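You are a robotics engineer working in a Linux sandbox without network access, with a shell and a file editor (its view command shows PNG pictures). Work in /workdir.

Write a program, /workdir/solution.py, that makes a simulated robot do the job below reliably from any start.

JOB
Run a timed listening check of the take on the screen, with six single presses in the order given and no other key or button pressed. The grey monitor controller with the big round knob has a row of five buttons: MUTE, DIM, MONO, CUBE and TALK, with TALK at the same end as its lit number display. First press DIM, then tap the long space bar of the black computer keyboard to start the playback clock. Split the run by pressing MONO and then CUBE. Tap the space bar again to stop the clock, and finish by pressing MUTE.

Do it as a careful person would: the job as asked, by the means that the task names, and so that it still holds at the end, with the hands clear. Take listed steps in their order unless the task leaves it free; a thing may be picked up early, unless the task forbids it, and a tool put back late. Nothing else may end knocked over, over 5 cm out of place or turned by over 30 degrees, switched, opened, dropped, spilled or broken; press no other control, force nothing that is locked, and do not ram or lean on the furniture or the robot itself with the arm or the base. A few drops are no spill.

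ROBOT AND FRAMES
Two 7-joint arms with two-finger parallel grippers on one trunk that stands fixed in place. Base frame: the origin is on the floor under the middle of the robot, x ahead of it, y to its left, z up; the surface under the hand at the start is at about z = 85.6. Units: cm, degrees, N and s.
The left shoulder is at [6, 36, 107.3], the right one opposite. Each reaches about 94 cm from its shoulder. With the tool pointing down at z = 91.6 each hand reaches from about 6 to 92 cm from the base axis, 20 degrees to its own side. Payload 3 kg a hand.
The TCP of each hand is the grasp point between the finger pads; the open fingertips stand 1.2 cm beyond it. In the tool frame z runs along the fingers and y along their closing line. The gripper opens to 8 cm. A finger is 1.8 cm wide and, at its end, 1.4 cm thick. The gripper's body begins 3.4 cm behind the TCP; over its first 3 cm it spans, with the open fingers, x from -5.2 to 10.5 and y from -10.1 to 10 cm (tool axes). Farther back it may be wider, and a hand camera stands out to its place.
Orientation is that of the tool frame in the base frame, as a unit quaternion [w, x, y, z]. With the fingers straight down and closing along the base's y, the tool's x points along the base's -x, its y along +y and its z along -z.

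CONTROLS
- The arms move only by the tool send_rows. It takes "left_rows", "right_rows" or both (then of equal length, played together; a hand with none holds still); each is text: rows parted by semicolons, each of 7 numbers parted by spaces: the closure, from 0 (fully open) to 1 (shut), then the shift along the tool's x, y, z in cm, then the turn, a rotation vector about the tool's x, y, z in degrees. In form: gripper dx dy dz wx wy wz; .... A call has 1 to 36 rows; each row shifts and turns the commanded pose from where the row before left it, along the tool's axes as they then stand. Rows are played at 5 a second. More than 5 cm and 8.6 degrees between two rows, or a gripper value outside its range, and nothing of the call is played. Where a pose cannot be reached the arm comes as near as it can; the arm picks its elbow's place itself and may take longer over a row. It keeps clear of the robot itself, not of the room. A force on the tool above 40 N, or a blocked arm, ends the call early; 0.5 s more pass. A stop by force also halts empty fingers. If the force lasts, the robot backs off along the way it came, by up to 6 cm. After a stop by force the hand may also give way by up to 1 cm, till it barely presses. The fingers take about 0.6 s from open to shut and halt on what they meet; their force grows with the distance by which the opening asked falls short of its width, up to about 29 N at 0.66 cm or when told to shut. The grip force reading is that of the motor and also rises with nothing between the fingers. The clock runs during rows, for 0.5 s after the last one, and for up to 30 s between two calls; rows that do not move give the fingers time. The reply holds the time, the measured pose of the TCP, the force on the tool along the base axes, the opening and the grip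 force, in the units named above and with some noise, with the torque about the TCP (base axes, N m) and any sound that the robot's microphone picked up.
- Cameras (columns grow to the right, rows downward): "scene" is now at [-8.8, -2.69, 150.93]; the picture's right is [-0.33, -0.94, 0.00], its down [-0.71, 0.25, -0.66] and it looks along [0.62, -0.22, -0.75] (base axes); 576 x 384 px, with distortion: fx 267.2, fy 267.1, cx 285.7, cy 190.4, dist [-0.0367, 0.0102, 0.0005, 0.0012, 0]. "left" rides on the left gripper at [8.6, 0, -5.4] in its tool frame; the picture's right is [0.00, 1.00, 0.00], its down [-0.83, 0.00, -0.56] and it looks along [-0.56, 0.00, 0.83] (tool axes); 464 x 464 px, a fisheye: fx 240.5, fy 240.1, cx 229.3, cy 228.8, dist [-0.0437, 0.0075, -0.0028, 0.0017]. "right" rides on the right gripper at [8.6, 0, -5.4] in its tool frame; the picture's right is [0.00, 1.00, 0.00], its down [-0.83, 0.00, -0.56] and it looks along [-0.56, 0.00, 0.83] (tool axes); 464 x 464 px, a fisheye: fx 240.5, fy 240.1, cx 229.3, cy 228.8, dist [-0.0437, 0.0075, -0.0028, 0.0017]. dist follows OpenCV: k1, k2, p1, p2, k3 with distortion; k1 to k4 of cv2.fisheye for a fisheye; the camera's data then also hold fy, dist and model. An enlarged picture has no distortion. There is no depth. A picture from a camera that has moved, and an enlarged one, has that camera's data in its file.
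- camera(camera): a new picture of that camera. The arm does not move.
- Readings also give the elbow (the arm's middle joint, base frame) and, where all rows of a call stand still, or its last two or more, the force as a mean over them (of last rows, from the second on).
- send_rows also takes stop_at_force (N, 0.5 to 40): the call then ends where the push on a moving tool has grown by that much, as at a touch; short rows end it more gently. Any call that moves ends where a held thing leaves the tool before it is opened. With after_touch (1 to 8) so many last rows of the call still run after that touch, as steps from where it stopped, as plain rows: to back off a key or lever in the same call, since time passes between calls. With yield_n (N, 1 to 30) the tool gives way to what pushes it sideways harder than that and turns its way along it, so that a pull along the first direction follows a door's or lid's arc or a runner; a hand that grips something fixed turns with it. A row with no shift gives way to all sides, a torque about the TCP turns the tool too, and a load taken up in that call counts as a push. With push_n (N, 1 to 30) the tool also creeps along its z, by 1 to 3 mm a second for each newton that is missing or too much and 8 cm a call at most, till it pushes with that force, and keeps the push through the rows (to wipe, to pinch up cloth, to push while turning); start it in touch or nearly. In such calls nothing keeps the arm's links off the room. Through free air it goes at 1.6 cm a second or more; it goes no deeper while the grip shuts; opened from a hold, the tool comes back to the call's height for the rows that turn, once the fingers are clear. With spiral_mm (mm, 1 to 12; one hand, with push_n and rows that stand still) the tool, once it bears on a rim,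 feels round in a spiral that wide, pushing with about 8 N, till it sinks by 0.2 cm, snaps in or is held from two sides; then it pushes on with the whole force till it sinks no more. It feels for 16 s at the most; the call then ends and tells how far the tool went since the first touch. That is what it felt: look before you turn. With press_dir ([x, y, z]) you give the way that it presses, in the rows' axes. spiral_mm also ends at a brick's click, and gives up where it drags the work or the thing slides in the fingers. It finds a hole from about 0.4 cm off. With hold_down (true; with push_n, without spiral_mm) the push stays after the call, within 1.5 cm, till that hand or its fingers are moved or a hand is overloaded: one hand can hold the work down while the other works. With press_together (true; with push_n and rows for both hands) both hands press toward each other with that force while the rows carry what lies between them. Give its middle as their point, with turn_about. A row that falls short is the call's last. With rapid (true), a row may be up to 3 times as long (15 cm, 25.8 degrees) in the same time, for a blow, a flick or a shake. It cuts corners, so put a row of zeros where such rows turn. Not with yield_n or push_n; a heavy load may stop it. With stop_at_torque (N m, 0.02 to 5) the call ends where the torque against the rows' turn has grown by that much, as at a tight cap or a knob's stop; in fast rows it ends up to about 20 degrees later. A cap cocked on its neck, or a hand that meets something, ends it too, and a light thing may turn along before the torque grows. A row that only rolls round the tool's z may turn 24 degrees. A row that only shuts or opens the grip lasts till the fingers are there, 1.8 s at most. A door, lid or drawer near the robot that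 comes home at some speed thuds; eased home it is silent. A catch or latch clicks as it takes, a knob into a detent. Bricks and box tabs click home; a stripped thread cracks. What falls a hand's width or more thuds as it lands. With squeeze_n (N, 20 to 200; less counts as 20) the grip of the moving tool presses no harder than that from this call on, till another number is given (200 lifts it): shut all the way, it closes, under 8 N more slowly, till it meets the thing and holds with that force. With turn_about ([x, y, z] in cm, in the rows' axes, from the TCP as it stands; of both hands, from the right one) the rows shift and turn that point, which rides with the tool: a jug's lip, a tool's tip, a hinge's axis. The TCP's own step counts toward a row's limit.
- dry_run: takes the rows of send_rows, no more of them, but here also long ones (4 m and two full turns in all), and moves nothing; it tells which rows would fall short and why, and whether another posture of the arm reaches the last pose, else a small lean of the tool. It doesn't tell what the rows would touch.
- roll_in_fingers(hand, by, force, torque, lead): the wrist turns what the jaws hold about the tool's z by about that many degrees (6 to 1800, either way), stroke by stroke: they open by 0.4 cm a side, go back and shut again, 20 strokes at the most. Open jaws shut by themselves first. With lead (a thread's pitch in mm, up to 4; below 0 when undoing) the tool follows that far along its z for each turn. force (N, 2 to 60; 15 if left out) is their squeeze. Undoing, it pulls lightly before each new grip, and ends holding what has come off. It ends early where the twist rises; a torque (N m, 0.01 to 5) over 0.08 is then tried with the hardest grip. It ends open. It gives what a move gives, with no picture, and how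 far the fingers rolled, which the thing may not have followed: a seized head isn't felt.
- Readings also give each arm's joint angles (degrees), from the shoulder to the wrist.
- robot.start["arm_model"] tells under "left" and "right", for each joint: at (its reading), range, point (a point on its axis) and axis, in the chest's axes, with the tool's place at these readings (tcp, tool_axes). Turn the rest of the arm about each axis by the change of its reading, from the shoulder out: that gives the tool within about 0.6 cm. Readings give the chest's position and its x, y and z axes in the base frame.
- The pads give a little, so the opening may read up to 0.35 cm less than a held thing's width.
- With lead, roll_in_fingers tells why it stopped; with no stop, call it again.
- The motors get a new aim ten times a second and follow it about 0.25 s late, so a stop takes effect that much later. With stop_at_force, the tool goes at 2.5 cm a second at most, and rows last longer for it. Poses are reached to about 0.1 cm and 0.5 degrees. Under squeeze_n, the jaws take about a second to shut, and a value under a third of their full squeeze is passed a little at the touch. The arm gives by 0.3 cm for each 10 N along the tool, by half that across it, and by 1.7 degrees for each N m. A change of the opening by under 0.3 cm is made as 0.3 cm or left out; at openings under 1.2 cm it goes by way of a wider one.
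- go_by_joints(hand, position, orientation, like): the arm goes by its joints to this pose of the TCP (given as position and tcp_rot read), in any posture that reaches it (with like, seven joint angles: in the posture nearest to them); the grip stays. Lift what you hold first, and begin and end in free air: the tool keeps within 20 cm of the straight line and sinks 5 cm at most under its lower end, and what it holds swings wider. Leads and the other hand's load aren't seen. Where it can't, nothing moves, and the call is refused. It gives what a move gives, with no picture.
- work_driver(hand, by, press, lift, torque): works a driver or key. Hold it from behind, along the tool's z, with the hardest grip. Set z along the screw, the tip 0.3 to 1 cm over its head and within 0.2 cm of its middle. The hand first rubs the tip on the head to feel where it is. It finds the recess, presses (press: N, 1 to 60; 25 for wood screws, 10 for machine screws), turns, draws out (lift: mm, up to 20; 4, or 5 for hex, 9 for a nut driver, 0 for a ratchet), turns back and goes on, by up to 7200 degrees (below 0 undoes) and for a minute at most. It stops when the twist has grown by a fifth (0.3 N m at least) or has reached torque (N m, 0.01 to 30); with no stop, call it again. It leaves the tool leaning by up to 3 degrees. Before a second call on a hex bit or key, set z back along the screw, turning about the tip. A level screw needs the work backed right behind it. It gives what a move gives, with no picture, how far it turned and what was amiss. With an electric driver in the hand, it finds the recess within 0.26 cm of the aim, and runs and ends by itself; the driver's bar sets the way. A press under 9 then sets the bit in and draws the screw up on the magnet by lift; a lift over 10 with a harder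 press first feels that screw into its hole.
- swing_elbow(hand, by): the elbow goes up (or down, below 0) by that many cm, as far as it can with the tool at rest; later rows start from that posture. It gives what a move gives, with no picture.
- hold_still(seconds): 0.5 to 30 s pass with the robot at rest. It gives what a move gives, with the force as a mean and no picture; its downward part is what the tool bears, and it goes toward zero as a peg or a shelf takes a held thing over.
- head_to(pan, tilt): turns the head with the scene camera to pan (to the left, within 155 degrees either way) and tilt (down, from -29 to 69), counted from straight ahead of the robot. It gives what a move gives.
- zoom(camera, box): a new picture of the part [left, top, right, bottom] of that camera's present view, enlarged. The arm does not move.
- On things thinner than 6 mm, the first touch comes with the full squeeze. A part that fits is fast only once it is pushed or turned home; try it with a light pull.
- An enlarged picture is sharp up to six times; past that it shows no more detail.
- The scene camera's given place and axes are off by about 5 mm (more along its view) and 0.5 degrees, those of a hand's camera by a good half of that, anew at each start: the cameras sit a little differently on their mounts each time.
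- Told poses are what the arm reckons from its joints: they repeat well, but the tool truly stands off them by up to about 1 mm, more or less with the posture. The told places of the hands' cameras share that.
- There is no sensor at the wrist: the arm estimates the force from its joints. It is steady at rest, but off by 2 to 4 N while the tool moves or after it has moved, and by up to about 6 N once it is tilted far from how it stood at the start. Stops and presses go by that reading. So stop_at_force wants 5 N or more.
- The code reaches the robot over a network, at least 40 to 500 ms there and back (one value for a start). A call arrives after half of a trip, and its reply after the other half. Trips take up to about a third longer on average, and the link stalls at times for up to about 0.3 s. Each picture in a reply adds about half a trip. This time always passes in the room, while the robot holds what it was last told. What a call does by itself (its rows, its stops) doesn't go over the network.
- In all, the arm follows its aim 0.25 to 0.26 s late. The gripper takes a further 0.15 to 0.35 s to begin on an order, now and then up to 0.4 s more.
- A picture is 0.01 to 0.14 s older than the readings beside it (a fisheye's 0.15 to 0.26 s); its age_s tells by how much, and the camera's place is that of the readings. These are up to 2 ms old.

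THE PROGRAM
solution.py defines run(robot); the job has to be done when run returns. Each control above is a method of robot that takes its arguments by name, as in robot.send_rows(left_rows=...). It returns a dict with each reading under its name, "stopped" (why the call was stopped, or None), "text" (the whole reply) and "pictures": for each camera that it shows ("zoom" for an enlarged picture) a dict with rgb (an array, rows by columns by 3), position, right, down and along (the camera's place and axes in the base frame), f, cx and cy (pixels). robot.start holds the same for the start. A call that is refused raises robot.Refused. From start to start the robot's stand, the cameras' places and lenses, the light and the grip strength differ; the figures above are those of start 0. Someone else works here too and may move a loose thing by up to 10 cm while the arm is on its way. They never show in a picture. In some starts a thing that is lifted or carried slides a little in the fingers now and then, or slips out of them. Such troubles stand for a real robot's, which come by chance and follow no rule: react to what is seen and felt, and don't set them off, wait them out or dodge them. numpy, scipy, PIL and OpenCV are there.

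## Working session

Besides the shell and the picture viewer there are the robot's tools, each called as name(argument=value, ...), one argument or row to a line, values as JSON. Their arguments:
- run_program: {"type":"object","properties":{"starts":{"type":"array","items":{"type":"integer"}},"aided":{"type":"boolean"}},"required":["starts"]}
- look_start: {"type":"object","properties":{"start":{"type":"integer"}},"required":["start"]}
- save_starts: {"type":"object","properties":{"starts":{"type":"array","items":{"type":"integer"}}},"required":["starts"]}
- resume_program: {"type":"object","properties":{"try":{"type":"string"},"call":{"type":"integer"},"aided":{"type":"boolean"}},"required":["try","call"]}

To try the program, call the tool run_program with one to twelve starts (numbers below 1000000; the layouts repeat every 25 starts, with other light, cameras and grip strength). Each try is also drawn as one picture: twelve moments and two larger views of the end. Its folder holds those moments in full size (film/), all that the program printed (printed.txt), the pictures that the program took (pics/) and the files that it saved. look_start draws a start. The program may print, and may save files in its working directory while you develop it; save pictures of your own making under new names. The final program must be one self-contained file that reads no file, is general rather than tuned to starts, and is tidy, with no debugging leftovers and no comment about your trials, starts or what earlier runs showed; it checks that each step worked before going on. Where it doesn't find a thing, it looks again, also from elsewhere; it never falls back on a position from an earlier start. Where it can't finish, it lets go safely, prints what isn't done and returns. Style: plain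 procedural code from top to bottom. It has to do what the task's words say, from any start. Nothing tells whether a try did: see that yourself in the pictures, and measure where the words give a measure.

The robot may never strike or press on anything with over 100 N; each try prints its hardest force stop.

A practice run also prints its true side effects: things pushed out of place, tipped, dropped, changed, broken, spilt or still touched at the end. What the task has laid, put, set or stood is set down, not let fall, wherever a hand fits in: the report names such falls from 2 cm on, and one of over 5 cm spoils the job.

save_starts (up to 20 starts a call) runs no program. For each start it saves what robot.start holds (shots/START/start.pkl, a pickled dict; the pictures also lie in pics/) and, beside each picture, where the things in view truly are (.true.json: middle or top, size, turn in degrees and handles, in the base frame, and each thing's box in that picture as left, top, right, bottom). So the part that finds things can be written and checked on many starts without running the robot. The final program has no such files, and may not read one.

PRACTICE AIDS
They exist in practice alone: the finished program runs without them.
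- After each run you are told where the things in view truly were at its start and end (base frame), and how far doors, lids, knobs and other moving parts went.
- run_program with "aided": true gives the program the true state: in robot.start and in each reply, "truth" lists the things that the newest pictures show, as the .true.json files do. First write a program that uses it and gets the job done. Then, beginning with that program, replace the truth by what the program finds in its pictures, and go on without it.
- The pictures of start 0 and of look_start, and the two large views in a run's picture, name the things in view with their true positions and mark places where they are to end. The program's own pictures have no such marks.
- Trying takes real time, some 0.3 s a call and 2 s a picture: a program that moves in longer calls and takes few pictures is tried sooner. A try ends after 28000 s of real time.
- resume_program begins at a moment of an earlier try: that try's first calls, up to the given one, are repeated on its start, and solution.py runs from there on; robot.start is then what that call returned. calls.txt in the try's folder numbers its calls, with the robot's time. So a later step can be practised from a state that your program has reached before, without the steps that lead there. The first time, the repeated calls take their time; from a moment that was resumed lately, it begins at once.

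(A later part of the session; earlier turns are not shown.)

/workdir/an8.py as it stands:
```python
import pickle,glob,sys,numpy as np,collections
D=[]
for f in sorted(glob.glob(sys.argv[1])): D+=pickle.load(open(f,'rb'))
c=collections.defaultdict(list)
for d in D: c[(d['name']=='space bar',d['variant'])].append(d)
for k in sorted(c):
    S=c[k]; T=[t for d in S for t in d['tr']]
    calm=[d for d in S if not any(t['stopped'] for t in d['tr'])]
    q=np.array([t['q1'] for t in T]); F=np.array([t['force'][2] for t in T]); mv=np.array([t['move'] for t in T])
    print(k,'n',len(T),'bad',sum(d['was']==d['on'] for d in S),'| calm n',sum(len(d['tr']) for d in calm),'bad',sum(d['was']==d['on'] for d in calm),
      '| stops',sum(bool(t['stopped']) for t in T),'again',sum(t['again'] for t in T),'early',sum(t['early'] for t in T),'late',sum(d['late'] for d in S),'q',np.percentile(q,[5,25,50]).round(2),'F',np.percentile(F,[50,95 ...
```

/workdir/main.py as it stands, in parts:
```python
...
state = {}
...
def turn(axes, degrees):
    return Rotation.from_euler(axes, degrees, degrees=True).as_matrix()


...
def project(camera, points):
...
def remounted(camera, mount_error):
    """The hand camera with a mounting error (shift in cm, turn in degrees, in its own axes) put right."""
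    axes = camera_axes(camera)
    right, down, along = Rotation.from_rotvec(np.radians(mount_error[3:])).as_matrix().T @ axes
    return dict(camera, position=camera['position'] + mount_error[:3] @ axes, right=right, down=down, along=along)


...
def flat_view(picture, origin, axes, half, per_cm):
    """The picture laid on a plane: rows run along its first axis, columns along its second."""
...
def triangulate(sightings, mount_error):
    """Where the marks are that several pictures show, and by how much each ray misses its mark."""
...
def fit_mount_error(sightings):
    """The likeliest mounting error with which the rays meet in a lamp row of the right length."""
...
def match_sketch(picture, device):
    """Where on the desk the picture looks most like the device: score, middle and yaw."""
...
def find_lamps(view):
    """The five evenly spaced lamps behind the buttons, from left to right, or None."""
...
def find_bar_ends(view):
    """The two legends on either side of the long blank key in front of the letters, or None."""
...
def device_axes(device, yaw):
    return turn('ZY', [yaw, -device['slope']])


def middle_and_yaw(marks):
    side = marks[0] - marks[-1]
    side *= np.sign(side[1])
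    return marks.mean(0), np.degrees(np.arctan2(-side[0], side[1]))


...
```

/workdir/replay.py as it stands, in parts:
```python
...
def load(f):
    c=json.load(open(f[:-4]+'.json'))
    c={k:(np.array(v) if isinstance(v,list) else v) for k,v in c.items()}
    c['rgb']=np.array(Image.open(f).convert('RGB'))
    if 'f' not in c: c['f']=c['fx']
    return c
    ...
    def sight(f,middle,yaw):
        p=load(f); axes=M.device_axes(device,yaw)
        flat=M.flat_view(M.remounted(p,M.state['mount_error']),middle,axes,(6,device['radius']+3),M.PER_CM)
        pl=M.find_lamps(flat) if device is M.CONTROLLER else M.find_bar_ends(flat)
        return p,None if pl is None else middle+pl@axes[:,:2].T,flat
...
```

run_program(
  starts=[0,3,4,5,7,8],
  aided=true,
)

```text
start 0: the program ran to its end; ended at 3796 s after 3368 calls; force stops 4, the hardest at 40 N; side effects: none; picture: runs/043_start0/film.png
truly, at the start (base frame, cm): dim button middle [36.7, 6.3, 89.4], slid to -0.0 (shut 0.0, open 0.2); Space key middle [53.7, -24.0, 87.3], slid to -0.0 (shut 0.0, open 0.3); mono button middle [36.7, 3.9, 89.4], slid to -0.0 (shut 0.0, open 0.2); cube button middle [36.7, 1.5, 89.4], slid to -0.0 (shut 0.0, open 0.2); mute button middle [36.7, 8.7, 89.4], slid to -0.0 (shut 0.0, open 0.2); upper equaliser input knob middle [74.5, -15.5, 109.4], turned to 0.0 degrees (shut -135.0, open 135.0); power sequencer amp button middle [75.2, 20.6, 108.8], slid to -0.0 (shut 0.0, open 0.2); power sequencer valve button middle [75.2, 22.7, 108.8], slid to -0.0 (shut 0.0, open 0.2); upper equaliser gain knob middle [74.5, -23.7, 109.5], turned to -68.0 degrees (shut -135.0, open 135.0); power sequencer rack button middle [75.2, 24.8, 108.8], slid to -0.0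 (shut 0.0, open 0.2); upper equaliser line button middle [75.2, -18.5, 108.8], slid to -0.0 (shut 0.0, open 0.2); upper equaliser phase button middle [75.2, -20.2, 108.8], slid to -0.0 (shut 0.0, open 0.2); power sequencer desk button middle [75.2, 26.9, 108.8], slid to -0.0 (shut 0.0, open 0.2); lower equaliser input knob middle [74.5, -15.5, 105.2], turned to -68.0 degrees (shut -135.0, open 135.0); lower equaliser gain knob middle [74.5, -23.7, 105.1], turned to 0.0 degrees (shut -135.0, open 135.0); upper equaliser low knob middle [74.5, -27.7, 109.4], turned to 0.0 degrees (shut -135.0, open 135.0)
truly, at the end (base frame, cm): dim button middle [36.7, 6.3, 89.4], slid to -0.0 (shut 0.0, open 0.2); Space key middle [53.7, -24.0, 87.3], slid to -0.0 (shut 0.0, open 0.3); mono button middle [36.7, 3.9, 89.4], slid to -0.0 (shut 0.0, open 0.2); cube button middle [36.7, 1.5, 89.4], slid to -0.0 (shut 0.0, open 0.2); mute button middle [36.7, 8.7, 89.4], slid to -0.0 (shut 0.0, open 0.2); B key middle [55.6, -23.7, 87.3], slid to -0.0 (shut 0.0, open 0.3); N key middle [55.6, -25.6, 87.3], slid to -0.0 (shut 0.0, open 0.3); V key middle [55.5, -21.8, 87.3], slid to -0.0 (shut 0.0, open 0.3); M key middle [55.7, -27.5, 87.3], slid to -0.0 (shut 0.0, open 0.3); H key middle [57.5, -24.6, 87.3], slid to -0.0 (shut 0.0, open 0.3); G key middle [57.4, -22.7, 87.3], slid to -0.0 (shut 0.0, open 0.3); C key middle [55.5, -20.0, 87.3], slid to -0.0 (shut 0.0, open 0.3); J key middle [57.5, -26.5, 87.3], slid to -0.0 (shut 0.0, open 0.3); F key middle [57.4, -20.8, 87.3], slid to -0.0 (shut 0.0, open 0.3); comma key middle [55.7, -29.3, 87.3], slid to -0.0 (shut 0.0, open 0.3); Y key middle [59.3, -24.1, 87.3], slid to -0.0 (shut 0.0, open 0.3)
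truly, parts that move: dim button slides from 0 (shut) to 2 (open) mm: -0 at the start, -0 to -0 on the way, -0 at the end; Space key slides from 0 (shut) to 3 (open) mm: -0 at the start, -0 to 3 on the way, -0 at the end; mono button slides from 0 (shut) to 2 (open) mm: -0 at the start, -0 to -0 on the way, -0 at the end; cube button slides from 0 (shut) to 2 (open) mm: -0 at the start, -0 to -0 on the way, -0 at the end; mute button slides from 0 (shut) to 2 (open) mm: -0 at the start, -0 to -0 on the way, -0 at the end; upper equaliser input knob turns from -135 (shut) to 135 (open) degrees: 0 at the start, 0 to 0 on the way, 0 at the end; power sequencer amp button slides from 0 (shut) to 2 (open) mm: -0 at the start, -0 to -0 on the way, -0 at the end; power sequencer valve button slides from 0 (shut) to 2 (open) mm: -0 at the start, -0 to -0 on the way, -0 at the end
{'std': -0.12, 'corner': -0.12, 'edge': -0.13}
120 [('std', (0.5,)), ('corner', (0.5,)), ('corner', (0.6,)), ('corner', (0.6,)), ('corner', (0.6,)), ('std', (0.5,)), ('corner', (0.5,)), ('corner', (0.5,)), ('corner', (0.6,)), ('corner', (0.6,)), ('corner', (0.6,)), ('corner', (0.6,)), ('std', (0.5,)), ('corner', (0.5,)), ('corner', (0.5,)), ('edge', (0.55,)), ('corner', (0.6,)), ('corner', (0.5,)), ('corner', (0.6,)), ('corner', (0.6,)), ('corner', (0.6,)), ('std', (0.5,)), ('std', (0.5,)), ('corner', (0.5,)), ('corner', (0.6,)), ('corner', (0.5,)), ('corner', (0.6,)), ('std', (0.5,)), ('std', (0.5,)), ('corner', (0.6,)), ('corner', (0.5,)), ('edge', (0.55,)), ('corner', (0.5,)), ('corner', (0.5,))]

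start 3: the program ran to its end; ended at 4042 s after 3395 calls; force stops 3, the hardest at 40 N; side effects: none; picture: runs/043_start3/film.png
truly, at the start (base frame, cm): dim button middle [36.7, 6.3, 89.4], slid to -0.0 (shut 0.0, open 0.2); Space key middle [53.7, -24.0, 87.3], slid to -0.0 (shut 0.0, open 0.3); mono button middle [36.7, 3.9, 89.4], slid to -0.0 (shut 0.0, open 0.2); cube button middle [36.7, 1.5, 89.4], slid to -0.0 (shut 0.0, open 0.2); mute button middle [36.7, 8.7, 89.4], slid to -0.0 (shut 0.0, open 0.2); power sequencer rack button middle [75.2, 24.8, 108.8], slid to -0.0 (shut 0.0, open 0.2); power sequencer desk button middle [75.2, 26.9, 108.8], slid to -0.0 (shut 0.0, open 0.2); power sequencer valve button middle [75.2, 22.7, 108.8], slid to -0.0 (shut 0.0, open 0.2); power sequencer main button middle [75.2, 29.0, 108.8], slid to -0.0 (shut 0.0, open 0.2); audio interface pad button middle [75.2, 27.9, 105.7], slid to -0.0 (shut 0.0, open 0.2); power sequencer amp button middle [75.2, 20.6, 108.8], slid to -0.0 (shut 0.0, open 0.2); audio interface tone button middle [75.2, 29.6, 105.7], slid to -0.0 (shut 0.0, open 0.2); audio interface meter button middle [75.2, 27.9, 103.8], slid to -0.0 (shut 0.0, open 0.2); audio interface link button middle [75.2, 29.6, 103.8], slid to -0.0 (shut 0.0, open 0.2); audio interface gain knob middle [74.5, 32.4, 105.0], turned to 0.0 degrees (shut -135.0, open 135.0); upper preamp trim knob middle [74.5, 29.0, 100.3], turned to 0.0 degrees (shut -135.0, open 135.0)
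truly, at the end (base frame, cm): dim button middle [36.7, 6.3, 89.4], slid to -0.0 (shut 0.0, open 0.2); Space key middle [53.7, -24.0, 87.3], slid to -0.0 (shut 0.0, open 0.3); mono button middle [36.7, 3.9, 89.4], slid to -0.0 (shut 0.0, open 0.2); cube button middle [36.7, 1.5, 89.4], slid to -0.0 (shut 0.0, open 0.2); mute button middle [36.7, 8.7, 89.4], slid to -0.0 (shut 0.0, open 0.2); B key middle [55.6, -23.7, 87.3], slid to -0.0 (shut 0.0, open 0.3); N key middle [55.6, -25.6, 87.3], slid to -0.0 (shut 0.0, open 0.3); V key middle [55.5, -21.8, 87.3], slid to -0.0 (shut 0.0, open 0.3); H key middle [57.5, -24.6, 87.3], slid to -0.0 (shut 0.0, open 0.3); G key middle [57.4, -22.7, 87.3], slid to -0.0 (shut 0.0, open 0.3); M key middle [55.7, -27.5, 87.3], slid to -0.0 (shut 0.0, open 0.3); C key middle [55.5, -19.9, 87.3], slid to -0.0 (shut 0.0, open 0.3); J key middle [57.5, -26.5, 87.3], slid to -0.0 (shut 0.0, open 0.3); F key middle [57.4, -20.8, 87.3], slid to -0.0 (shut 0.0, open 0.3); comma key middle [55.7, -29.3, 87.3], slid to -0.0 (shut 0.0, open 0.3); Y key middle [59.3, -24.1, 87.3], slid to -0.0 (shut 0.0, open 0.3)
truly, parts that move: dim button slides from 0 (shut) to 2 (open) mm: -0 at the start, -0 to -0 on the way, -0 at the end; Space key slides from 0 (shut) to 3 (open) mm: -0 at the start, -0 to 3 on the way, -0 at the end; mono button slides from 0 (shut) to 2 (open) mm: -0 at the start, -0 to -0 on the way, -0 at the end; cube button slides from 0 (shut) to 2 (open) mm: -0 at the start, -0 to -0 on the way, -0 at the end; mute button slides from 0 (shut) to 2 (open) mm: -0 at the start, -0 to -0 on the way, -0 at the end; power sequencer rack button slides from 0 (shut) to 2 (open) mm: -0 at the start, -0 to -0 on the way, -0 at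 the end; power sequencer desk button slides from 0 (shut) to 2 (open) mm: -0 at the start, -0 to -0 on the way, -0 at the end; power sequencer valve button slides from 0 (shut) to 2 (open) mm: -0 at the start, -0 to -0 on the way, -0 at the end
{'std': 0.05, 'corner': 0.08, 'edge': 0.05}
120 [('corner', (0.5,)), ('corner', (0.5,)), ('corner', (0.6,)), ('corner', (0.5,)), ('corner', (0.5,)), ('corner', (0.5,)), ('corner', (0.6,)), ('corner', (0.6,)), ('corner', (0.6,)), ('corner', (0.5,)), ('corner', (0.6,)), ('edge', (0.55,)), ('corner', (0.5,)), ('corner', (0.6,)), ('corner', (0.5,)), ('corner', (0.6,)), ('corner', (0.5,)), ('std', (0.5,)), ('corner', (0.6,)), ('edge', (0.55,)), ('std', (0.5,)), ('corner', (0.5,)), ('corner', (0.5,)), ('std', (0.5,)), ('std', (0.5,)), ('corner', (0.5,)), ('corner', (0.6,)), ('std', (0.5,)), ('corner', (0.5,)), ('std', (0.5,)), ('std', (0.5,)), ('corner', (0.5,)), ('corner', (0.5,)), ('corner', (0.6,))]

start 4: the program ran to its end; ended at 3923 s after 3377 calls; force stops 3, the hardest at 40 N; side effects: none; picture: runs/043_start4/film.png
truly, at the start (base frame, cm): dim button middle [41.7, 11.3, 89.4], slid to -0.0 (shut 0.0, open 0.2); Space key middle [58.7, -19.0, 87.3], slid to -0.0 (shut 0.0, open 0.3); mono button middle [41.7, 8.9, 89.4], slid to -0.0 (shut 0.0, open 0.2); cube button middle [41.7, 6.5, 89.4], slid to -0.0 (shut 0.0, open 0.2); mute button middle [41.7, 13.7, 89.4], slid to -0.0 (shut 0.0, open 0.2); spare valve middle [56.3, 37.7, 91.7], turned -86.0 degrees; valve stand middle [56.5, 35.0, 87.0], turned -86.0 degrees; power sequencer desk button middle [80.2, 31.9, 108.8], slid to -0.0 (shut 0.0, open 0.2); power sequencer rack button middle [80.2, 29.8, 108.8], slid to -0.0 (shut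 0.0, open 0.2); power sequencer main button middle [80.2, 34.0, 108.8], slid to -0.0 (shut 0.0, open 0.2); power sequencer valve button middle [80.2, 27.7, 108.8], slid to -0.0 (shut 0.0, open 0.2); audio interface pad button middle [80.2, 32.9, 105.7], slid to -0.0 (shut 0.0, open 0.2); power sequencer amp button middle [80.2, 25.6, 108.8], slid to -0.0 (shut 0.0, open 0.2); audio interface tone button middle [80.2, 34.6, 105.7], slid to -0.0 (shut 0.0, open 0.2); audio interface gain knob middle [79.5, 37.4, 105.0], turned to 0.0 degrees (shut -135.0, open 135.0); audio interface meter button middle [80.2, 32.9, 103.8], slid to -0.0 (shut 0.0, open 0.2)
truly, at the end (base frame, cm): dim button middle [41.7, 11.3, 89.4], slid to -0.0 (shut 0.0, open 0.2); Space key middle [58.7, -19.0, 87.3], slid to -0.0 (shut 0.0, open 0.3); mono button middle [41.7, 8.9, 89.4], slid to -0.0 (shut 0.0, open 0.2); cube button middle [41.7, 6.5, 89.4], slid to -0.0 (shut 0.0, open 0.2); mute button middle [41.7, 13.7, 89.4], slid to -0.0 (shut 0.0, open 0.2); B key middle [60.6, -18.7, 87.3], slid to -0.0 (shut 0.0, open 0.3); N key middle [60.6, -20.6, 87.3], slid to -0.0 (shut 0.0, open 0.3); V key middle [60.5, -16.8, 87.3], slid to -0.0 (shut 0.0, open 0.3); H key middle [62.5, -19.6, 87.3], slid to -0.0 (shut 0.0, open 0.3); M key middle [60.7, -22.5, 87.3], slid to -0.0 (shut 0.0, open 0.3); G key middle [62.4, -17.7, 87.3], slid to -0.0 (shut 0.0, open 0.3); C key middle [60.5, -15.0, 87.3], slid to -0.0 (shut 0.0, open 0.3); J key middle [62.5, -21.5, 87.3], slid to -0.0 (shut 0.0, open 0.3); F key middle [62.4, -15.8, 87.3], slid to -0.0 (shut 0.0, open 0.3); comma key middle [60.7, -24.4, 87.3], slid to -0.0 (shut 0.0, open 0.3); Y key middle [64.3, -19.1, 87.3], slid to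 -0.0 (shut 0.0, open 0.3)
truly, parts that move: dim button slides from 0 (shut) to 2 (open) mm: -0 at the start, -0 to -0 on the way, -0 at the end; Space key slides from 0 (shut) to 3 (open) mm: -0 at the start, -0 to 3 on the way, -0 at the end; mono button slides from 0 (shut) to 2 (open) mm: -0 at the start, -0 to -0 on the way, -0 at the end; cube button slides from 0 (shut) to 2 (open) mm: -0 at the start, -0 to -0 on the way, -0 at the end; mute button slides from 0 (shut) to 2 (open) mm: -0 at the start, -0 to -0 on the way, -0 at the end; power sequencer desk button slides from 0 (shut) to 2 (open) mm: -0 at the start, -0 to -0 on the way, -0 at the end; power sequencer rack button slides from 0 (shut) to 2 (open) mm: -0 at the start, -0 to -0 on the way, -0 at the end; power sequencer main button slides from 0 (shut) to 2 (open) mm: -0 at the start, -0 to -0 on the way, -0 at the end
{'std': -0.01, 'corner': -0.01, 'edge': -0.02}
120 [('corner', (0.5,)), ('corner', (0.6,)), ('corner', (0.6,)), ('corner', (0.5,)), ('corner', (0.5,)), ('corner', (0.6,)), ('corner', (0.5,)), ('corner', (0.5,)), ('corner', (0.6,)), ('corner', (0.6,)), ('corner', (0.5,)), ('corner', (0.6,)), ('corner', (0.6,)), ('corner', (0.6,)), ('edge', (0.55,)), ('corner', (0.6,)), ('std', (0.5,)), ('corner', (0.5,)), ('corner', (0.5,)), ('std', (0.5,)), ('corner', (0.6,)), ('corner', (0.5,)), ('corner', (0.6,)), ('corner', (0.5,)), ('corner', (0.5,)), ('corner', (0.5,))]

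start 5: the program ran to its end; ended at 4196 s after 3350 calls; force stops 3, the hardest at 40 N; side effects: none; picture: runs/043_start5/film.png
truly, at the start (base frame, cm): dim button middle [36.7, 11.3, 89.4], slid to -0.0 (shut 0.0, open 0.2); Space key middle [53.7, -19.0, 87.3], slid to -0.0 (shut 0.0, open 0.3); mono button middle [36.7, 8.9, 89.4], slid to -0.0 (shut 0.0, open 0.2); cube button middle [36.7, 6.5, 89.4], slid to -0.0 (shut 0.0, open 0.2); mute button middle [36.7, 13.7, 89.4], slid to -0.0 (shut 0.0, open 0.2); upper equaliser low knob middle [74.5, -22.7, 109.4], turned to 0.0 degrees (shut -135.0, open 135.0); upper equaliser mid knob middle [74.5, -26.7, 109.4], turned to 0.0 degrees (shut -135.0, open 135.0); upper equaliser gain knob middle [74.5, -18.7, 109.5], turned to -68.0 degrees (shut -135.0, open 135.0); lower equaliser low knob middle [74.5, -22.7, 105.1], turned to 68.0 degrees (shut -135.0, open 135.0); lower equaliser mid knob middle [74.5, -26.7, 105.1], turned to 0.0 degrees (shut -135.0, open 135.0); lower equaliser gain knob middle [74.5, -18.7, 105.1], turned to 0.0 degrees (shut -135.0, open 135.0); upper equaliser high knob middle [74.5, -30.7, 109.4], turned to 0.0 degrees (shut -135.0, open 135.0); lower equaliser high knob middle [74.5, -30.7, 105.2], turned to -68.0 degrees (shut -135.0, open 135.0); upper equaliser phase button middle [75.2, -15.2, 108.8], slid to -0.0 (shut 0.0, open 0.2); compressor link button middle [75.2, -23.8, 100.6], slid to -0.0 (shut 0.0, open 0.2); left compressor output knob middle [74.5, -19.8, 100.6], turned to 40.0 degrees (shut -135.0, open 135.0)
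truly, at the end (base frame, cm): dim button middle [36.7, 11.3, 89.4], slid to -0.0 (shut 0.0, open 0.2); Space key middle [53.7, -19.0, 87.3], slid to -0.0 (shut 0.0, open 0.3); mono button middle [36.7, 8.9, 89.4], slid to -0.0 (shut 0.0, open 0.2); cube button middle [36.7, 6.5, 89.4], slid to -0.0 (shut 0.0, open 0.2); mute button middle [36.7, 13.7, 89.4], slid to -0.0 (shut 0.0, open 0.2); B key middle [55.6, -18.7, 87.3], slid to -0.0 (shut 0.0, open 0.3); N key middle [55.6, -20.6, 87.3], slid to -0.0 (shut 0.0, open 0.3); V key middle [55.5, -16.8, 87.3], slid to -0.0 (shut 0.0, open 0.3); M key middle [55.7, -22.5, 87.3], slid to -0.0 (shut 0.0, open 0.3); H key middle [57.5, -19.6, 87.3], slid to -0.0 (shut 0.0, open 0.3); G key middle [57.4, -17.7, 87.3], slid to -0.0 (shut 0.0, open 0.3); C key middle [55.5, -14.9, 87.3], slid to -0.0 (shut 0.0, open 0.3); J key middle [57.5, -21.5, 87.3], slid to -0.0 (shut 0.0, open 0.3); F key middle [57.4, -15.8, 87.3], slid to -0.0 (shut 0.0, open 0.3); comma key middle [55.7, -24.3, 87.3], slid to -0.0 (shut 0.0, open 0.3); Y key middle [59.3, -19.1, 87.3], slid to -0.0 (shut 0.0, open 0.3)
truly, parts that move: dim button slides from 0 (shut) to 2 (open) mm: -0 at the start, -0 to -0 on the way, -0 at the end; Space key slides from 0 (shut) to 3 (open) mm: -0 at the start, -0 to 3 on the way, -0 at the end; mono button slides from 0 (shut) to 2 (open) mm: -0 at the start, -0 to -0 on the way, -0 at the end; cube button slides from 0 (shut) to 2 (open) mm: -0 at the start, -0 to -0 on the way, -0 at the end; mute button slides from 0 (shut) to 2 (open) mm: -0 at the start, -0 to -0 on the way, -0 at the end; upper equaliser low knob turns from -135 (shut) to 135 (open) degrees: 0 at the start, 0 to 0 on the way, 0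 at the end; upper equaliser mid knob turns from -135 (shut) to 135 (open) degrees: 0 at the start, 0 to 0 on the way, 0 at the end; upper equaliser gain knob turns from -135 (shut) to 135 (open) degrees: -68 at the start, -68 to -68 on the way, -68 at the end
{'std': 0.06, 'corner': 0.08, 'edge': 0.05}
120 [('corner', (0.5,)), ('corner', (0.6,)), ('corner', (0.5,)), ('corner', (0.6,)), ('corner', (0.6,)), ('corner', (0.5,)), ('corner', (0.5,)), ('corner', (0.6,)), ('corner', (0.6,)), ('std', (0.5,)), ('corner', (0.5,)), ('corner', (0.6,)), ('corner', (0.5,)), ('corner', (0.6,)), ('corner', (0.5,)), ('corner', (0.6,)), ('corner', (0.5,)), ('corner', (0.6,)), ('corner', (0.5,)), ('corner', (0.6,)), ('std', (0.5,)), ('corner', (0.5,)), ('corner', (0.6,)), ('edge', (0.55,)), ('corner', (0.5,)), ('std', (0.5,)), ('corner', (0.5,)), ('corner', (0.6,)), ('corner', (0.5,)), ('corner', (0.5,)), ('corner', (0.5,)), ('corner', (0.5,))]

start 7: the program ran to its end; ended at 4824 s after 3373 calls; force stops 1, the hardest at 40 N; side effects: none; picture: runs/043_start7/film.png
truly, at the start (base frame, cm): dim button middle [41.7, 11.3, 89.4], slid to -0.0 (shut 0.0, open 0.2); Space key middle [58.7, -19.0, 87.3], slid to -0.0 (shut 0.0, open 0.3); mono button middle [41.7, 8.9, 89.4], slid to -0.0 (shut 0.0, open 0.2); cube button middle [41.7, 6.5, 89.4], slid to -0.0 (shut 0.0, open 0.2); mute button middle [41.7, 13.7, 89.4], slid to -0.0 (shut 0.0, open 0.2); spare valve middle [56.3, 37.7, 91.7], turned -86.0 degrees; power sequencer desk button middle [80.2, 31.9, 108.8], slid to -0.0 (shut 0.0, open 0.2); power sequencer rack button middle [80.2, 29.8, 108.8], slid to -0.0 (shut 0.0, open 0.2); power sequencer main button middle [80.2, 34.0, 108.8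], slid to -0.0 (shut 0.0, open 0.2); power sequencer valve button middle [80.2, 27.7, 108.8], slid to -0.0 (shut 0.0, open 0.2); audio interface pad button middle [80.2, 32.9, 105.7], slid to -0.0 (shut 0.0, open 0.2); audio interface tone button middle [80.2, 34.6, 105.7], slid to -0.0 (shut 0.0, open 0.2); valve stand middle [56.5, 35.0, 87.0], turned -86.0 degrees; audio interface gain knob middle [79.5, 37.4, 105.0], turned to 0.0 degrees (shut -135.0, open 135.0); power sequencer amp button middle [80.2, 25.6, 108.8], slid to -0.0 (shut 0.0, open 0.2); audio interface meter button middle [80.2, 32.9, 103.8], slid to -0.0 (shut 0.0, open 0.2)
truly, at the end (base frame, cm): dim button middle [41.7, 11.3, 89.4], slid to -0.0 (shut 0.0, open 0.2); Space key middle [58.7, -19.0, 87.3], slid to -0.0 (shut 0.0, open 0.3); mono button middle [41.7, 8.9, 89.4], slid to -0.0 (shut 0.0, open 0.2); cube button middle [41.7, 6.5, 89.4], slid to -0.0 (shut 0.0, open 0.2); mute button middle [41.7, 13.7, 89.4], slid to -0.0 (shut 0.0, open 0.2); B key middle [60.6, -18.7, 87.3], slid to -0.0 (shut 0.0, open 0.3); N key middle [60.6, -20.6, 87.3], slid to -0.0 (shut 0.0, open 0.3); V key middle [60.5, -16.8, 87.3], slid to -0.0 (shut 0.0, open 0.3); M key middle [60.7, -22.5, 87.3], slid to -0.0 (shut 0.0, open 0.3); H key middle [62.5, -19.6, 87.3], slid to -0.0 (shut 0.0, open 0.3); G key middle [62.4, -17.7, 87.3], slid to -0.0 (shut 0.0, open 0.3); C key middle [60.5, -15.0, 87.3], slid to -0.0 (shut 0.0, open 0.3); J key middle [62.5, -21.5, 87.3], slid to -0.0 (shut 0.0, open 0.3); F key middle [62.4, -15.8, 87.3], slid to -0.0 (shut 0.0, open 0.3); comma key middle [60.7, -24.4, 87.3], slid to -0.0 (shut 0.0, open 0.3); Y key middle [64.3, -19.1, 87.3], slid to -0.0 (shut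 0.0, open 0.3)
truly, parts that move: dim button slides from 0 (shut) to 2 (open) mm: -0 at the start, -0 to -0 on the way, -0 at the end; Space key slides from 0 (shut) to 3 (open) mm: -0 at the start, -0 to 3 on the way, -0 at the end; mono button slides from 0 (shut) to 2 (open) mm: -0 at the start, -0 to -0 on the way, -0 at the end; cube button slides from 0 (shut) to 2 (open) mm: -0 at the start, -0 to -0 on the way, -0 at the end; mute button slides from 0 (shut) to 2 (open) mm: -0 at the start, -0 to -0 on the way, -0 at the end; power sequencer desk button slides from 0 (shut) to 2 (open) mm: -0 at the start, -0 to -0 on the way, -0 at the end; power sequencer rack button slides from 0 (shut) to 2 (open) mm: -0 at the start, -0 to -0 on the way, -0 at the end; power sequencer main button slides from 0 (shut) to 2 (open) mm: -0 at the start, -0 to -0 on the way, -0 at the end
{'std': -0.11, 'corner': -0.12, 'edge': -0.14}
120 [('corner', (0.6,)), ('corner', (0.5,)), ('corner', (0.5,)), ('corner', (0.6,)), ('corner', (0.6,)), ('corner', (0.5,)), ('corner', (0.5,)), ('corner', (0.5,)), ('corner', (0.6,)), ('corner', (0.5,)), ('corner', (0.6,)), ('corner', (0.5,)), ('corner', (0.6,)), ('corner', (0.5,)), ('corner', (0.6,)), ('corner', (0.6,)), ('corner', (0.6,)), ('corner', (0.6,)), ('corner', (0.5,)), ('corner', (0.6,))]

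start 8: the program ran to its end; ended at 4518 s after 3348 calls; force stops 8, the hardest at 40 N; side effects: none; picture: runs/043_start8/film.png
truly, at the start (base frame, cm): dim button middle [36.7, 11.3, 89.4], slid to -0.0 (shut 0.0, open 0.2); Space key middle [53.7, -19.0, 87.3], slid to -0.0 (shut 0.0, open 0.3); mono button middle [36.7, 8.9, 89.4], slid to -0.0 (shut 0.0, open 0.2); cube button middle [36.7, 6.5, 89.4], slid to -0.0 (shut 0.0, open 0.2); mute button middle [36.7, 13.7, 89.4], slid to -0.0 (shut 0.0, open 0.2); upper equaliser gain knob middle [74.5, -18.7, 109.5], turned to -68.0 degrees (shut -135.0, open 135.0); upper equaliser phase button middle [75.2, -15.2, 108.8], slid to -0.0 (shut 0.0, open 0.2); upper equaliser low knob middle [74.5, -22.7, 109.4], turned to 0.0 degrees (shut -135.0, open 135.0); upper equaliser line button middle [75.2, -13.5, 108.8], slid to -0.0 (shut 0.0, open 0.2); lower equaliser gain knob middle [74.5, -18.7, 105.1], turned to 0.0 degrees (shut -135.0, open 135.0); upper equaliser input knob middle [74.5, -10.5, 109.4], turned to 0.0 degrees (shut -135.0, open 135.0); lower equaliser low knob middle [74.5, -22.7, 105.1], turned to 68.0 degrees (shut -135.0, open 135.0); lower equaliser phase button middle [75.2, -15.2, 104.6], slid to -0.0 (shut 0.0, open 0.2); upper equaliser mid knob middle [74.5, -26.7, 109.4], turned to 0.0 degrees (shut -135.0, open 135.0); lower equaliser line button middle [75.2, -13.5, 104.6], slid to -0.0 (shut 0.0, open 0.2); lower equaliser input knob middle [74.5, -10.5, 105.2], turned to -68.0 degrees (shut -135.0, open 135.0)
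truly, at the end (base frame, cm): dim button middle [36.7, 11.3, 89.4], slid to -0.0 (shut 0.0, open 0.2); Space key middle [53.7, -19.0, 87.3], slid to -0.0 (shut 0.0, open 0.3); mono button middle [36.7, 8.9, 89.4], slid to -0.0 (shut 0.0, open 0.2); cube button middle [36.7, 6.5, 89.4], slid to -0.0 (shut 0.0, open 0.2); mute button middle [36.7, 13.7, 89.4], slid to -0.0 (shut 0.0, open 0.2); B key middle [55.6, -18.7, 87.3], slid to -0.0 (shut 0.0, open 0.3); N key middle [55.6, -20.6, 87.3], slid to -0.0 (shut 0.0, open 0.3); V key middle [55.5, -16.8, 87.3], slid to -0.0 (shut 0.0, open 0.3); H key middle [57.5, -19.6, 87.3], slid to -0.0 (shut 0.0, open 0.3); G key middle [57.4, -17.7, 87.3], slid to -0.0 (shut 0.0, open 0.3); M key middle [55.7, -22.5, 87.3], slid to -0.0 (shut 0.0, open 0.3); C key middle [55.5, -14.9, 87.3], slid to -0.0 (shut 0.0, open 0.3); J key middle [57.5, -21.5, 87.3], slid to -0.0 (shut 0.0, open 0.3); F key middle [57.4, -15.8, 87.3], slid to -0.0 (shut 0.0, open 0.3); comma key middle [55.7, -24.3, 87.3], slid to -0.0 (shut 0.0, open 0.3); Y key middle [59.3, -19.1, 87.3], slid to -0.0 (shut 0.0, open 0.3)
truly, parts that move: dim button slides from 0 (shut) to 2 (open) mm: -0 at the start, -0 to -0 on the way, -0 at the end; Space key slides from 0 (shut) to 3 (open) mm: -0 at the start, -0 to 3 on the way, -0 at the end; mono button slides from 0 (shut) to 2 (open) mm: -0 at the start, -0 to -0 on the way, -0 at the end; cube button slides from 0 (shut) to 2 (open) mm: -0 at the start, -0 to -0 on the way, -0 at the end; mute button slides from 0 (shut) to 2 (open) mm: -0 at the start, -0 to -0 on the way, -0 at the end; upper equaliser gain knob turns from -135 (shut) to 135 (open) degrees: -68 at the start, -68 to -68 on the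 way, -68 at the end; upper equaliser phase button slides from 0 (shut) to 2 (open) mm: -0 at the start, -0 to -0 on the way, -0 at the end; upper equaliser low knob turns from -135 (shut) to 135 (open) degrees: 0 at the start, 0 to 0 on the way, 0 at the end
{'std': -0.22, 'corner': -0.18, 'edge': -0.2}
120 [('corner', (0.6,)), ('std', (0.5,)), ('corner', (0.6,)), ('std', (0.5,)), ('std', (0.5,)), ('corner', (0.5,)), ('std', (0.5,)), ('corner', (0.5,)), ('std', (0.5,)), ('corner', (0.5,)), ('corner', (0.5,)), ('corner', (0.5,)), ('std', (0.5,)), ('corner', (0.5,)), ('corner', (0.5,)), ('corner', (0.6,)), ('corner', (0.5,)), ('corner', (0.6,)), ('corner', (0.5,)), ('corner', (0.6,)), ('std', (0.5,)), ('corner', (0.5,)), ('std', (0.5,)), ('corner', (0.5,)), ('std', (0.5,)), ('corner', (0.6,)), ('std', (0.5,)), ('corner', (0.6,))]
```

```bash
cd /workdir && cp main.py solution.py; python an8.py 'runs/043_*/firm.pkl'; python - <<'E'
import pickle,glob,numpy as np,collections
from scipy.optimize import minimize
D=[]
for f in sorted(glob.glob('runs/043_*/firm.pkl')): D+=pickle.load(open(f,'rb'))
c=collections.defaultdict(list)
for d in D: c[d['variant']].append(d)
def fit(S,key,edges):
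    X=np.array([[sum(a<=key(t)<b for t in d['tr']) for a,b in zip(edges,edges[1:])] for d in S]); y=np.array([d['was']==d['on'] for d in S])
    def nll(p):
        P=np.clip((1-np.prod((1-2*p)**X,1))/2,1e-9,1); return -(y*np.log(P)+(1-y)*np.log(1-P)).sum()
    r=minimize(nll,np.full(X.shape[1],.01),bounds=[(0,.45)]*X.shape[1])
    return ' '.join('%.2f:%.1f%%(%d)'%(a,100*p,n) for a,p,n in zip(edges,r.x,X.sum(0)))
for k in sorted(c):
    S=c[k]
    print(k,len(S),sum(d['was']==d['on'] for d in S))
    print('   gap',fit(S,lambda t:t['gap'],[-1,.15,.22,.29,.36,1]))
    print('   q1',fit(S,lambda t:t['q1'],[0,.125,.185,.245,.295,1]))
    print('   stops by gap',[round(t['gap'],2) for d in S for t in d['tr'] if t['stopped']])
E
```

```text
(True, ('corner', (0.5,))) n 1980 bad 74 | calm n 1980 bad 74 | stops 0 again 236 early 0 late 0 q [0.06 0.14 0.2 ] F [0.9 2.2] move [ 0.   -0.01 -0.48] [0.03 0.02 0.04]
(True, ('corner', (0.6,))) n 1980 bad 65 | calm n 1980 bad 65 | stops 0 again 3 early 0 late 0 q [0.16 0.23 0.29] F [1.5 3.7] move [ 0.01 -0.   -0.56] [0.03 0.02 0.04]
(True, ('edge', (0.55,))) n 1980 bad 6 | calm n 1804 bad 6 | stops 16 again 6 early 0 late 0 q [0.16 0.24 0.3 ] F [1.7 5.1] move [ 0.01 -0.   -0.49] [0.02 0.02 0.06]
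(True, ('std', (0.5,))) n 1980 bad 29 | calm n 1925 bad 29 | stops 5 again 132 early 0 late 0 q [0.09 0.16 0.22] F [0.9 2.6] move [ 0.01 -0.   -0.48] [0.02 0.03 0.04]
('corner', (0.5,)) 180 74
   gap -1.00:45.0%(57) 0.15:45.0%(313) 0.22:45.0%(642) 0.29:45.0%(493) 0.36:45.0%(475)
   q1 0.00:45.0%(414) 0.12:45.0%(470) 0.18:45.0%(550) 0.24:45.0%(360) 0.29:45.0%(186)
   stops by gap []
('corner', (0.6,)) 180 65
   gap -1.00:45.0%(104) 0.15:45.0%(364) 0.22:45.0%(602) 0.29:45.0%(474) 0.36:45.0%(436)
   q1 0.00:45.0%(28) 0.12:45.0%(159) 0.18:45.0%(413) 0.24:45.0%(448) 0.29:45.0%(932)
   stops by gap []
('edge', (0.55,)) 180 6
   gap -1.00:0.0%(451) 0.15:0.0%(507) 0.22:0.0%(531) 0.29:0.0%(365) 0.36:5.1%(126)
   q1 0.00:20.8%(28) 0.12:0.8%(151) 0.18:0.0%(354) 0.24:0.0%(438) 0.29:0.0%(1009)
   stops by gap [np.float64(0.11), np.float64(0.09), np.float64(0.1), np.float64(0.08), np.float64(0.09), np.float64(0.17), np.float64(0.11), np.float64(0.07), np.float64(0.08), np.float64(0.02), np.float64(0.13), np.float64(0.06), np.float64(0.16), np.float64(0.13), np.float64(0.07), np.float64(0.09)]
('std', (0.5,)) 180 29
   gap -1.00:0.0%(76) 0.15:0.8%(427) 0.22:0.0%(598) 0.29:1.8%(487) 0.36:5.8%(392)
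   q1 0.00:13.8%(282) 0.12:0.0%(453) 0.18:0.0%(510) 0.24:0.0%(444) 0.29:0.0%(291)
   stops by gap [np.float64(0.18), np.float64(0.23), np.float64(0.15), np.float64(0.2), np.float64(0.19)]
```

```bash
cd /workdir && cat > an9.py <<'E'
import pickle,glob,sys,numpy as np,collections
from scipy.optimize import minimize
D=[]
for f in sorted(glob.glob(sys.argv[1])): D+=pickle.load(open(f,'rb'))
c=collections.defaultdict(list)
for d in D: c[(d['name']=='space bar',)+d['variant']].append(d)
def fit(S,cat):
    names=sorted({cat(t) for d in S for t in d['tr']})
    X=np.array([[sum(cat(t)==n for t in d['tr']) for n in names] for d in S]); y=np.array([d['was']==d['on'] for d in S])
    def nll(u):
        P=np.clip((1-np.exp(-X@u/50))/2,1e-6,1); return -(y*np.log(P)+(1-y)*np.log(1-P)).sum()
    r=minimize(nll,np.full(X.shape[1],.3),bounds=[(0,100)]*X.shape[1],method='SLSQP')
    p=(1-np.exp(-r.x/50))/2
    return ' '.join('%s:%.1f%%(%d)'%(a,100*p,n) for a,p,n in zip(names,p,X.sum(0)))+' nll %.1f'%r.fun
def cat(t):
    if t['again']: return 'again'
    return 'q%.2f'%max(e for e in [0,.095,.125,.155,.185,.245,.295] if e<=t['q1']+1e-9)
if __name__=='__main__':
  for k in sorted(c):
    S=c[k]
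    print(k,len(S),sum(d['was']==d['on'] for d in S))
    print('   ',fit(S,cat))
    print('   ',fit(S,lambda t:'x%+.2f'%(np.floor(np.clip(t['move'][0],-.04,.05)/.02)*.02)))
    print('   ',fit(S,lambda t:'y%+.2f'%(np.floor(np.clip(t['move'][1],-.04,.05)/.02)*.02)))
E
python an9.py 'runs/043_*/firm.pkl'
```

```text
(True, 'corner', (0.5,)) 180 74
    again:0.0%(236) q0.00:25.0%(64) q0.10:43.2%(114) q0.12:0.0%(239) q0.15:0.0%(231) q0.18:15.2%(550) q0.24:0.0%(360) q0.29:6.9%(186) nll 120.8
    x+0.00:0.0%(933) x+0.02:16.4%(476) x+0.04:0.0%(53) x-0.02:0.0%(280) x-0.04:26.8%(238) nll 119.0
    y+0.00:3.7%(811) y+0.02:23.7%(120) y+0.04:13.5%(30) y-0.02:1.8%(607) y-0.04:17.3%(412) nll 120.7
(True, 'corner', (0.6,)) 180 65
    again:0.0%(3) q0.00:26.6%(5) q0.10:32.5%(20) q0.12:0.0%(61) q0.15:17.9%(98) q0.18:9.9%(413) q0.24:5.5%(448) q0.29:2.2%(932) nll 115.6
    x+0.00:4.0%(901) x+0.02:4.0%(541) x+0.04:17.4%(84) x-0.02:0.0%(251) x-0.04:18.6%(203) nll 116.0
    y+0.00:5.1%(814) y+0.02:0.0%(165) y+0.04:0.0%(61) y-0.02:7.0%(571) y-0.04:7.4%(369) nll 116.8
(True, 'edge', (0.55,)) 180 6
    again:19.7%(6) q0.00:0.0%(2) q0.10:23.9%(20) q0.12:0.0%(41) q0.15:1.0%(110) q0.18:0.0%(354) q0.24:0.0%(438) q0.29:0.0%(1009) nll 15.4
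    x+0.00:0.0%(910) x+0.02:0.0%(559) x+0.04:0.7%(69) x-0.02:2.2%(261) x-0.04:0.0%(181) nll 24.3
    y+0.00:0.0%(908) y+0.02:0.0%(189) y+0.04:4.6%(63) y-0.02:0.0%(551) y-0.04:1.2%(269) nll 23.3
(True, 'std', (0.5,)) 180 29
    again:3.3%(132) q0.00:23.7%(31) q0.10:22.8%(119) q0.12:0.0%(197) q0.15:0.0%(256) q0.18:0.0%(510) q0.24:0.0%(444) q0.29:0.0%(291) nll 60.6
    x+0.00:2.9%(938) x+0.02:0.0%(419) x+0.04:0.0%(63) x-0.02:0.6%(372) x-0.04:2.9%(188) nll 78.8
    y+0.00:0.4%(770) y+0.02:7.6%(216) y+0.04:4.3%(84) y-0.02:0.0%(516) y-0.04:3.0%(394) nll 77.2
```

```bash
cd /workdir && cat > replay3.py <<'E'
import glob,re,os,pickle,numpy as np,main_v2 as M
from replay import load
def run(d):
    F=[f for f in sorted(glob.glob(d+'/pics/*.png'),key=lambda f:int(f.split('/')[-1].split('_')[0])) if int(f.split('/')[-1].split('_')[0])>0]
    sc=[i for i,f in enumerate(F) if 'scene' in f]
    M.state['mount_error']=np.zeros(6)
    out=[]
    for device,i0 in ((M.CONTROLLER,sc[0]),(M.KEYBOARD,sc[1])):
        files=F[i0:]
        score,middle,yaw=M.match_sketch(load(files[0]),device)
        middle=middle+M.turn('z',yaw)@device['marks']
        S=[]; n=len(device['views'])
        for f in files[1:2+n]:
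            p=load(f); axes=M.device_axes(device,yaw)
            flat=M.flat_view(M.remounted(p,M.state['mount_error']),middle,axes,(6,device['radius']+3),M.PER_CM)
            pl=M.find_lamps(flat) if device is M.CONTROLLER else M.find_bar_ends(flat)
            m=middle+pl@axes[:,:2].T
            px=M.project(M.remounted(p,M.state['mount_error']),m); del p['rgb']
            S.append((p,px)); middle,yaw=M.middle_and_yaw(m)
        if device is M.CONTROLLER: M.state['mount_error']=M.fit_mount_error(S[:n])
        out.append(S)
    return out
R={}
for d in sorted(glob.glob('runs/04[0123]_*'))+sorted(glob.glob('runs/019_*')):
    try: R[d]=run(d)
    except Exception as e: print(d,'skip',repr(e)[:60])
pickle.dump(R,open('/tmp/sight.pkl','wb'))
E
python replay3.py; cat > calib.py <<'E'
import pickle,re,glob,os,numpy as np,main_v2 as M
from scipy.optimize import least_squares
R=pickle.load(open('/tmp/sight.pkl','rb'))
prior=np.array([0.25,0.25,0.5,0.4,0.4,0.4])
def fit(groups,sl=(.02,.04),lev=(.04,.08)):
    def mis(e):
        out=[e/prior]
        for (S,L),s,l in zip(groups,sl,lev):
            m,miss=M.triangulate(S,e); sp=m[0]-m[-1]
            out+=[miss/.05,[(np.linalg.norm(sp)-L)/s,sp[2]/l]]
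        return np.concatenate(out)
    return least_squares(mis,np.zeros(6)).x
rows=[]
for d,(C,K) in R.items():
    C,K=C[:5],K[:3]
    e0=M.fit_mount_error(C); c0=M.triangulate(C,e0)[0]; k0=M.triangulate(K,e0)[0]
    e1=fit([(C,9.6),(K,14.1)]); k1=M.triangulate(K,e1)[0]; c1=M.triangulate(C,e1)[0]
    L0=np.linalg.norm(k0[0]-k0[1]); L1=np.linalg.norm(k1[0]-k1[1])
    true=np.nan;tb=np.nan
    if os.path.exists(d+'/real.pkl'):
        D=pickle.load(open(d+'/real.pkl','rb'))
        true=np.mean([t[0]+t[1] for x in D if x['name']=='space bar' for t in x['trace'][:-1] if .02<t[1]<.28])-1.2
        tb=np.mean([t[0]+t[1] for x in D if x['name']!='space bar' for t in x['trace'][:-1] if .02<t[1]<.18])-1.2
    if '043' in d:
        true=k0.mean(0)[2]+.08-eval(open(d+'/printed.txt').readline())['std']
    rows.append((k0.mean(0)[2],k1.mean(0)[2],k0.mean(0)[2]+.8*(L0-14.1),k1.mean(0)[2]+.8*(L1-14.1),true))
    print(d[5:],'old %.2f tilt %.2f L %.2f | new %.2f tilt %.2f L %.2f | true %.2f | ctl %.2f %.2f true %.2f'%(k0.mean(0)[2],k0[0,2]-k0[1,2],L0,k1.mean(0)[2],k1[0,2]-k1[1,2],L1,true,c0.mean(0)[2],c1.mean(0)[2],tb),e1.round(2))
A=np.array(rows); print(A[:,:4].std(0).round(3)); m=~np.isnan(A[:,4]); print((A[m,:4]-A[m,4:]).std(0).round(3),(A[m,:4]-A[m,4:]).mean(0).round(3),A[m,4].std().round(3))
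E
python calib.py
```

```text
runs/019_start15 skip ValueError('matmul: Input operand 0 does not have enough dim
runs/019_start23 skip ValueError('matmul: Input operand 0 does not have enough dim
040_start0 old 87.43 tilt 0.77 L 14.13 | new 87.44 tilt 0.44 L 14.10 | true nan | ctl 89.46 89.45 true nan [ 0.31  0.13 -0.41  0.02 -0.86 -0.98]
040_start7 old 87.50 tilt 0.36 L 14.16 | new 87.50 tilt 0.20 L 14.13 | true nan | ctl 89.57 89.56 true nan [ 0.28  0.09  0.2  -0.23 -0.23 -0.54]
041_start0 old 87.45 tilt 0.66 L 14.00 | new 87.45 tilt 0.40 L 14.03 | true 87.60 | ctl 89.38 89.39 true 89.55 [ 0.26  0.05 -0.44 -0.05 -0.74 -0.94]
041_start1 old 87.56 tilt 0.06 L 14.13 | new 87.56 tilt 0.03 L 14.11 | true 87.65 | ctl 89.52 89.52 true 89.57 [ 0.02 -0.09  0.35 -0.01 -0.09 -0.14]
041_start2 old 87.58 tilt 0.16 L 14.13 | new 87.58 tilt 0.09 L 14.11 | true 87.64 | ctl 89.57 89.56 true 89.58 [ 0.16  0.19 -0.28 -0.28 -0.19 -0.23]
041_start3 old 87.60 tilt 0.00 L 14.04 | new 87.60 tilt 0.02 L 14.07 | true 87.62 | ctl 89.51 89.52 true 89.54 [-0.24 -0.16 -0.78  0.09 -0.24  0.07]
041_start4 old 87.62 tilt 0.18 L 14.01 | new 87.62 tilt 0.15 L 14.05 | true 87.63 | ctl 89.43 89.44 true 89.57 [-0.02 -0.16  0.72  0.1  -0.11 -0.26]
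041_start5 old 87.53 tilt -0.13 L 14.12 | new 87.52 tilt -0.07 L 14.11 | true 87.63 | ctl 89.48 89.48 true 89.57 [-0.09  0.06  0.43  0.    0.14  0.02]
041_start6 old 87.47 tilt 0.17 L 14.11 | new 87.46 tilt 0.11 L 14.10 | true 87.62 | ctl 89.45 89.44 true 89.56 [ 0.23 -0.3  -0.26 -0.19  0.05 -0.36]
041_start7 old 87.59 tilt 0.32 L 14.09 | new 87.58 tilt 0.19 L 14.09 | true 87.66 | ctl 89.48 89.48 true 89.60 [ 0.24  0.08  0.23 -0.15 -0.19 -0.51]
042_start0 old 87.46 tilt 0.64 L 14.08 | new 87.47 tilt 0.38 L 14.07 | true nan | ctl 89.41 89.41 true nan [ 0.3   0.1  -0.41  0.04 -0.84 -0.65]
042_start1 old 87.61 tilt -0.02 L 14.08 | new 87.60 tilt -0.03 L 14.09 | true nan | ctl 89.52 89.52 true nan [ 0.01 -0.06  0.32  0.03 -0.06 -0.01]
042_start2 old 87.53 tilt 0.04 L 14.19 | new 87.53 tilt 0.01 L 14.15 | true nan | ctl 89.56 89.55 true nan [ 0.08  0.16 -0.25 -0.32  0.01 -0.4 ]
042_start3 old 87.65 tilt 0.08 L 14.05 | new 87.65 tilt 0.07 L 14.07 | true nan | ctl 89.55 89.56 true nan [-0.24 -0.15 -0.81 -0.   -0.21 -0.07]
042_start4 old 87.56 tilt 0.09 L 14.08 | new 87.57 tilt 0.08 L 14.08 | true nan | ctl 89.47 89.48 true nan [-0.06 -0.17  0.69  0.1   0.16 -0.38]
042_start5 old 87.49 tilt 0.11 L 14.16 | new 87.50 tilt 0.06 L 14.13 | true nan | ctl 89.51 89.50 true nan [-0.02  0.05  0.42 -0.04 -0.16  0.13]
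042_start6 old 87.51 tilt 0.18 L 14.13 | new 87.50 tilt 0.10 L 14.11 | true nan | ctl 89.50 89.49 true nan [ 0.2  -0.27 -0.29 -0.16  0.08 -0.35]
042_start7 old 87.52 tilt 0.35 L 14.14 | new 87.52 tilt 0.19 L 14.11 | true nan | ctl 89.56 89.55 true nan [ 0.28  0.11  0.18 -0.17 -0.21 -0.64]
043_start0 old 87.38 tilt 0.64 L 14.10 | new 87.39 tilt 0.38 L 14.08 | true 87.58 | ctl 89.39 89.38 true nan [ 0.3   0.1  -0.38  0.08 -0.81 -0.75]
043_start3 old 87.60 tilt 0.06 L 14.04 | new 87.60 tilt 0.07 L 14.07 | true 87.63 | ctl 89.48 89.50 true nan [-0.18 -0.21 -0.74  0.08 -0.32 -0.07]
043_start4 old 87.52 tilt 0.07 L 14.16 | new 87.53 tilt 0.05 L 14.13 | true 87.61 | ctl 89.51 89.50 true nan [-0.04 -0.22  0.7  -0.07  0.04 -0.23]
043_start5 old 87.60 tilt 0.00 L 14.06 | new 87.59 tilt 0.01 L 14.08 | true 87.62 | ctl 89.52 89.53 true nan [-0.07  0.07  0.36  0.02 -0.01  0.11]
043_start7 old 87.43 tilt 0.35 L 14.20 | new 87.43 tilt 0.19 L 14.15 | true 87.62 | ctl 89.58 89.55 true nan [ 0.31  0.07  0.19 -0.24 -0.33 -0.39]
043_start8 old 87.34 tilt 0.55 L 14.26 | new 87.35 tilt 0.29 L 14.17 | true 87.64 | ctl 89.52 89.49 true nan [ 0.18  0.21  0.34 -0.5  -0.73 -0.78]
019_start14 old 87.69 tilt -0.11 L 14.00 | new 87.69 tilt -0.03 L 14.05 | true nan | ctl 89.54 89.55 true nan [-0.14  0.13  0.66 -0.22  0.21  0.19]
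019_start16 old 87.57 tilt -0.08 L 14.12 | new 87.57 tilt -0.03 L 14.11 | true nan | ctl 89.53 89.53 true nan [ 0.09  0.05  0.14 -0.16  0.37  0.19]
019_start17 old 87.56 tilt 0.20 L 14.11 | new 87.56 tilt 0.14 L 14.10 | true nan | ctl 89.50 89.50 true nan [ 0.31  0.15 -0.13 -0.35 -0.03 -0.31]
019_start18 old 87.49 tilt -0.02 L 14.07 | new 87.49 tilt 0.00 L 14.08 | true nan | ctl 89.47 89.47 true nan [ 0.05 -0.3  -0.77  0.32  0.11  0.02]
019_start19 old 87.57 tilt -0.03 L 14.16 | new 87.57 tilt -0.01 L 14.13 | true nan | ctl 89.58 89.57 true nan [-0.08 -0.2   0.14 -0.1   0.03 -0.04]
019_start20 old 87.53 tilt 0.08 L 14.15 | new 87.53 tilt 0.04 L 14.13 | true nan | ctl 89.55 89.54 true nan [-0.18  0.2   0.28 -0.21 -0.35 -0.23]
019_start21 old 87.51 tilt -0.23 L 14.01 | new 87.51 tilt -0.11 L 14.06 | true nan | ctl 89.44 89.46 true nan [-0.32  0.03 -0.24 -0.12  0.43  0.39]
019_start22 old 87.64 tilt 0.23 L 14.09 | new 87.65 tilt 0.14 L 14.09 | true nan | ctl 89.56 89.57 true nan [ 0.09  0.07  0.27 -0.05 -0.25 -0.25]
[0.077 0.076 0.066 0.071]
[0.081 0.08  0.059 0.068] [-0.106 -0.106 -0.104 -0.11 ] 0.019
```

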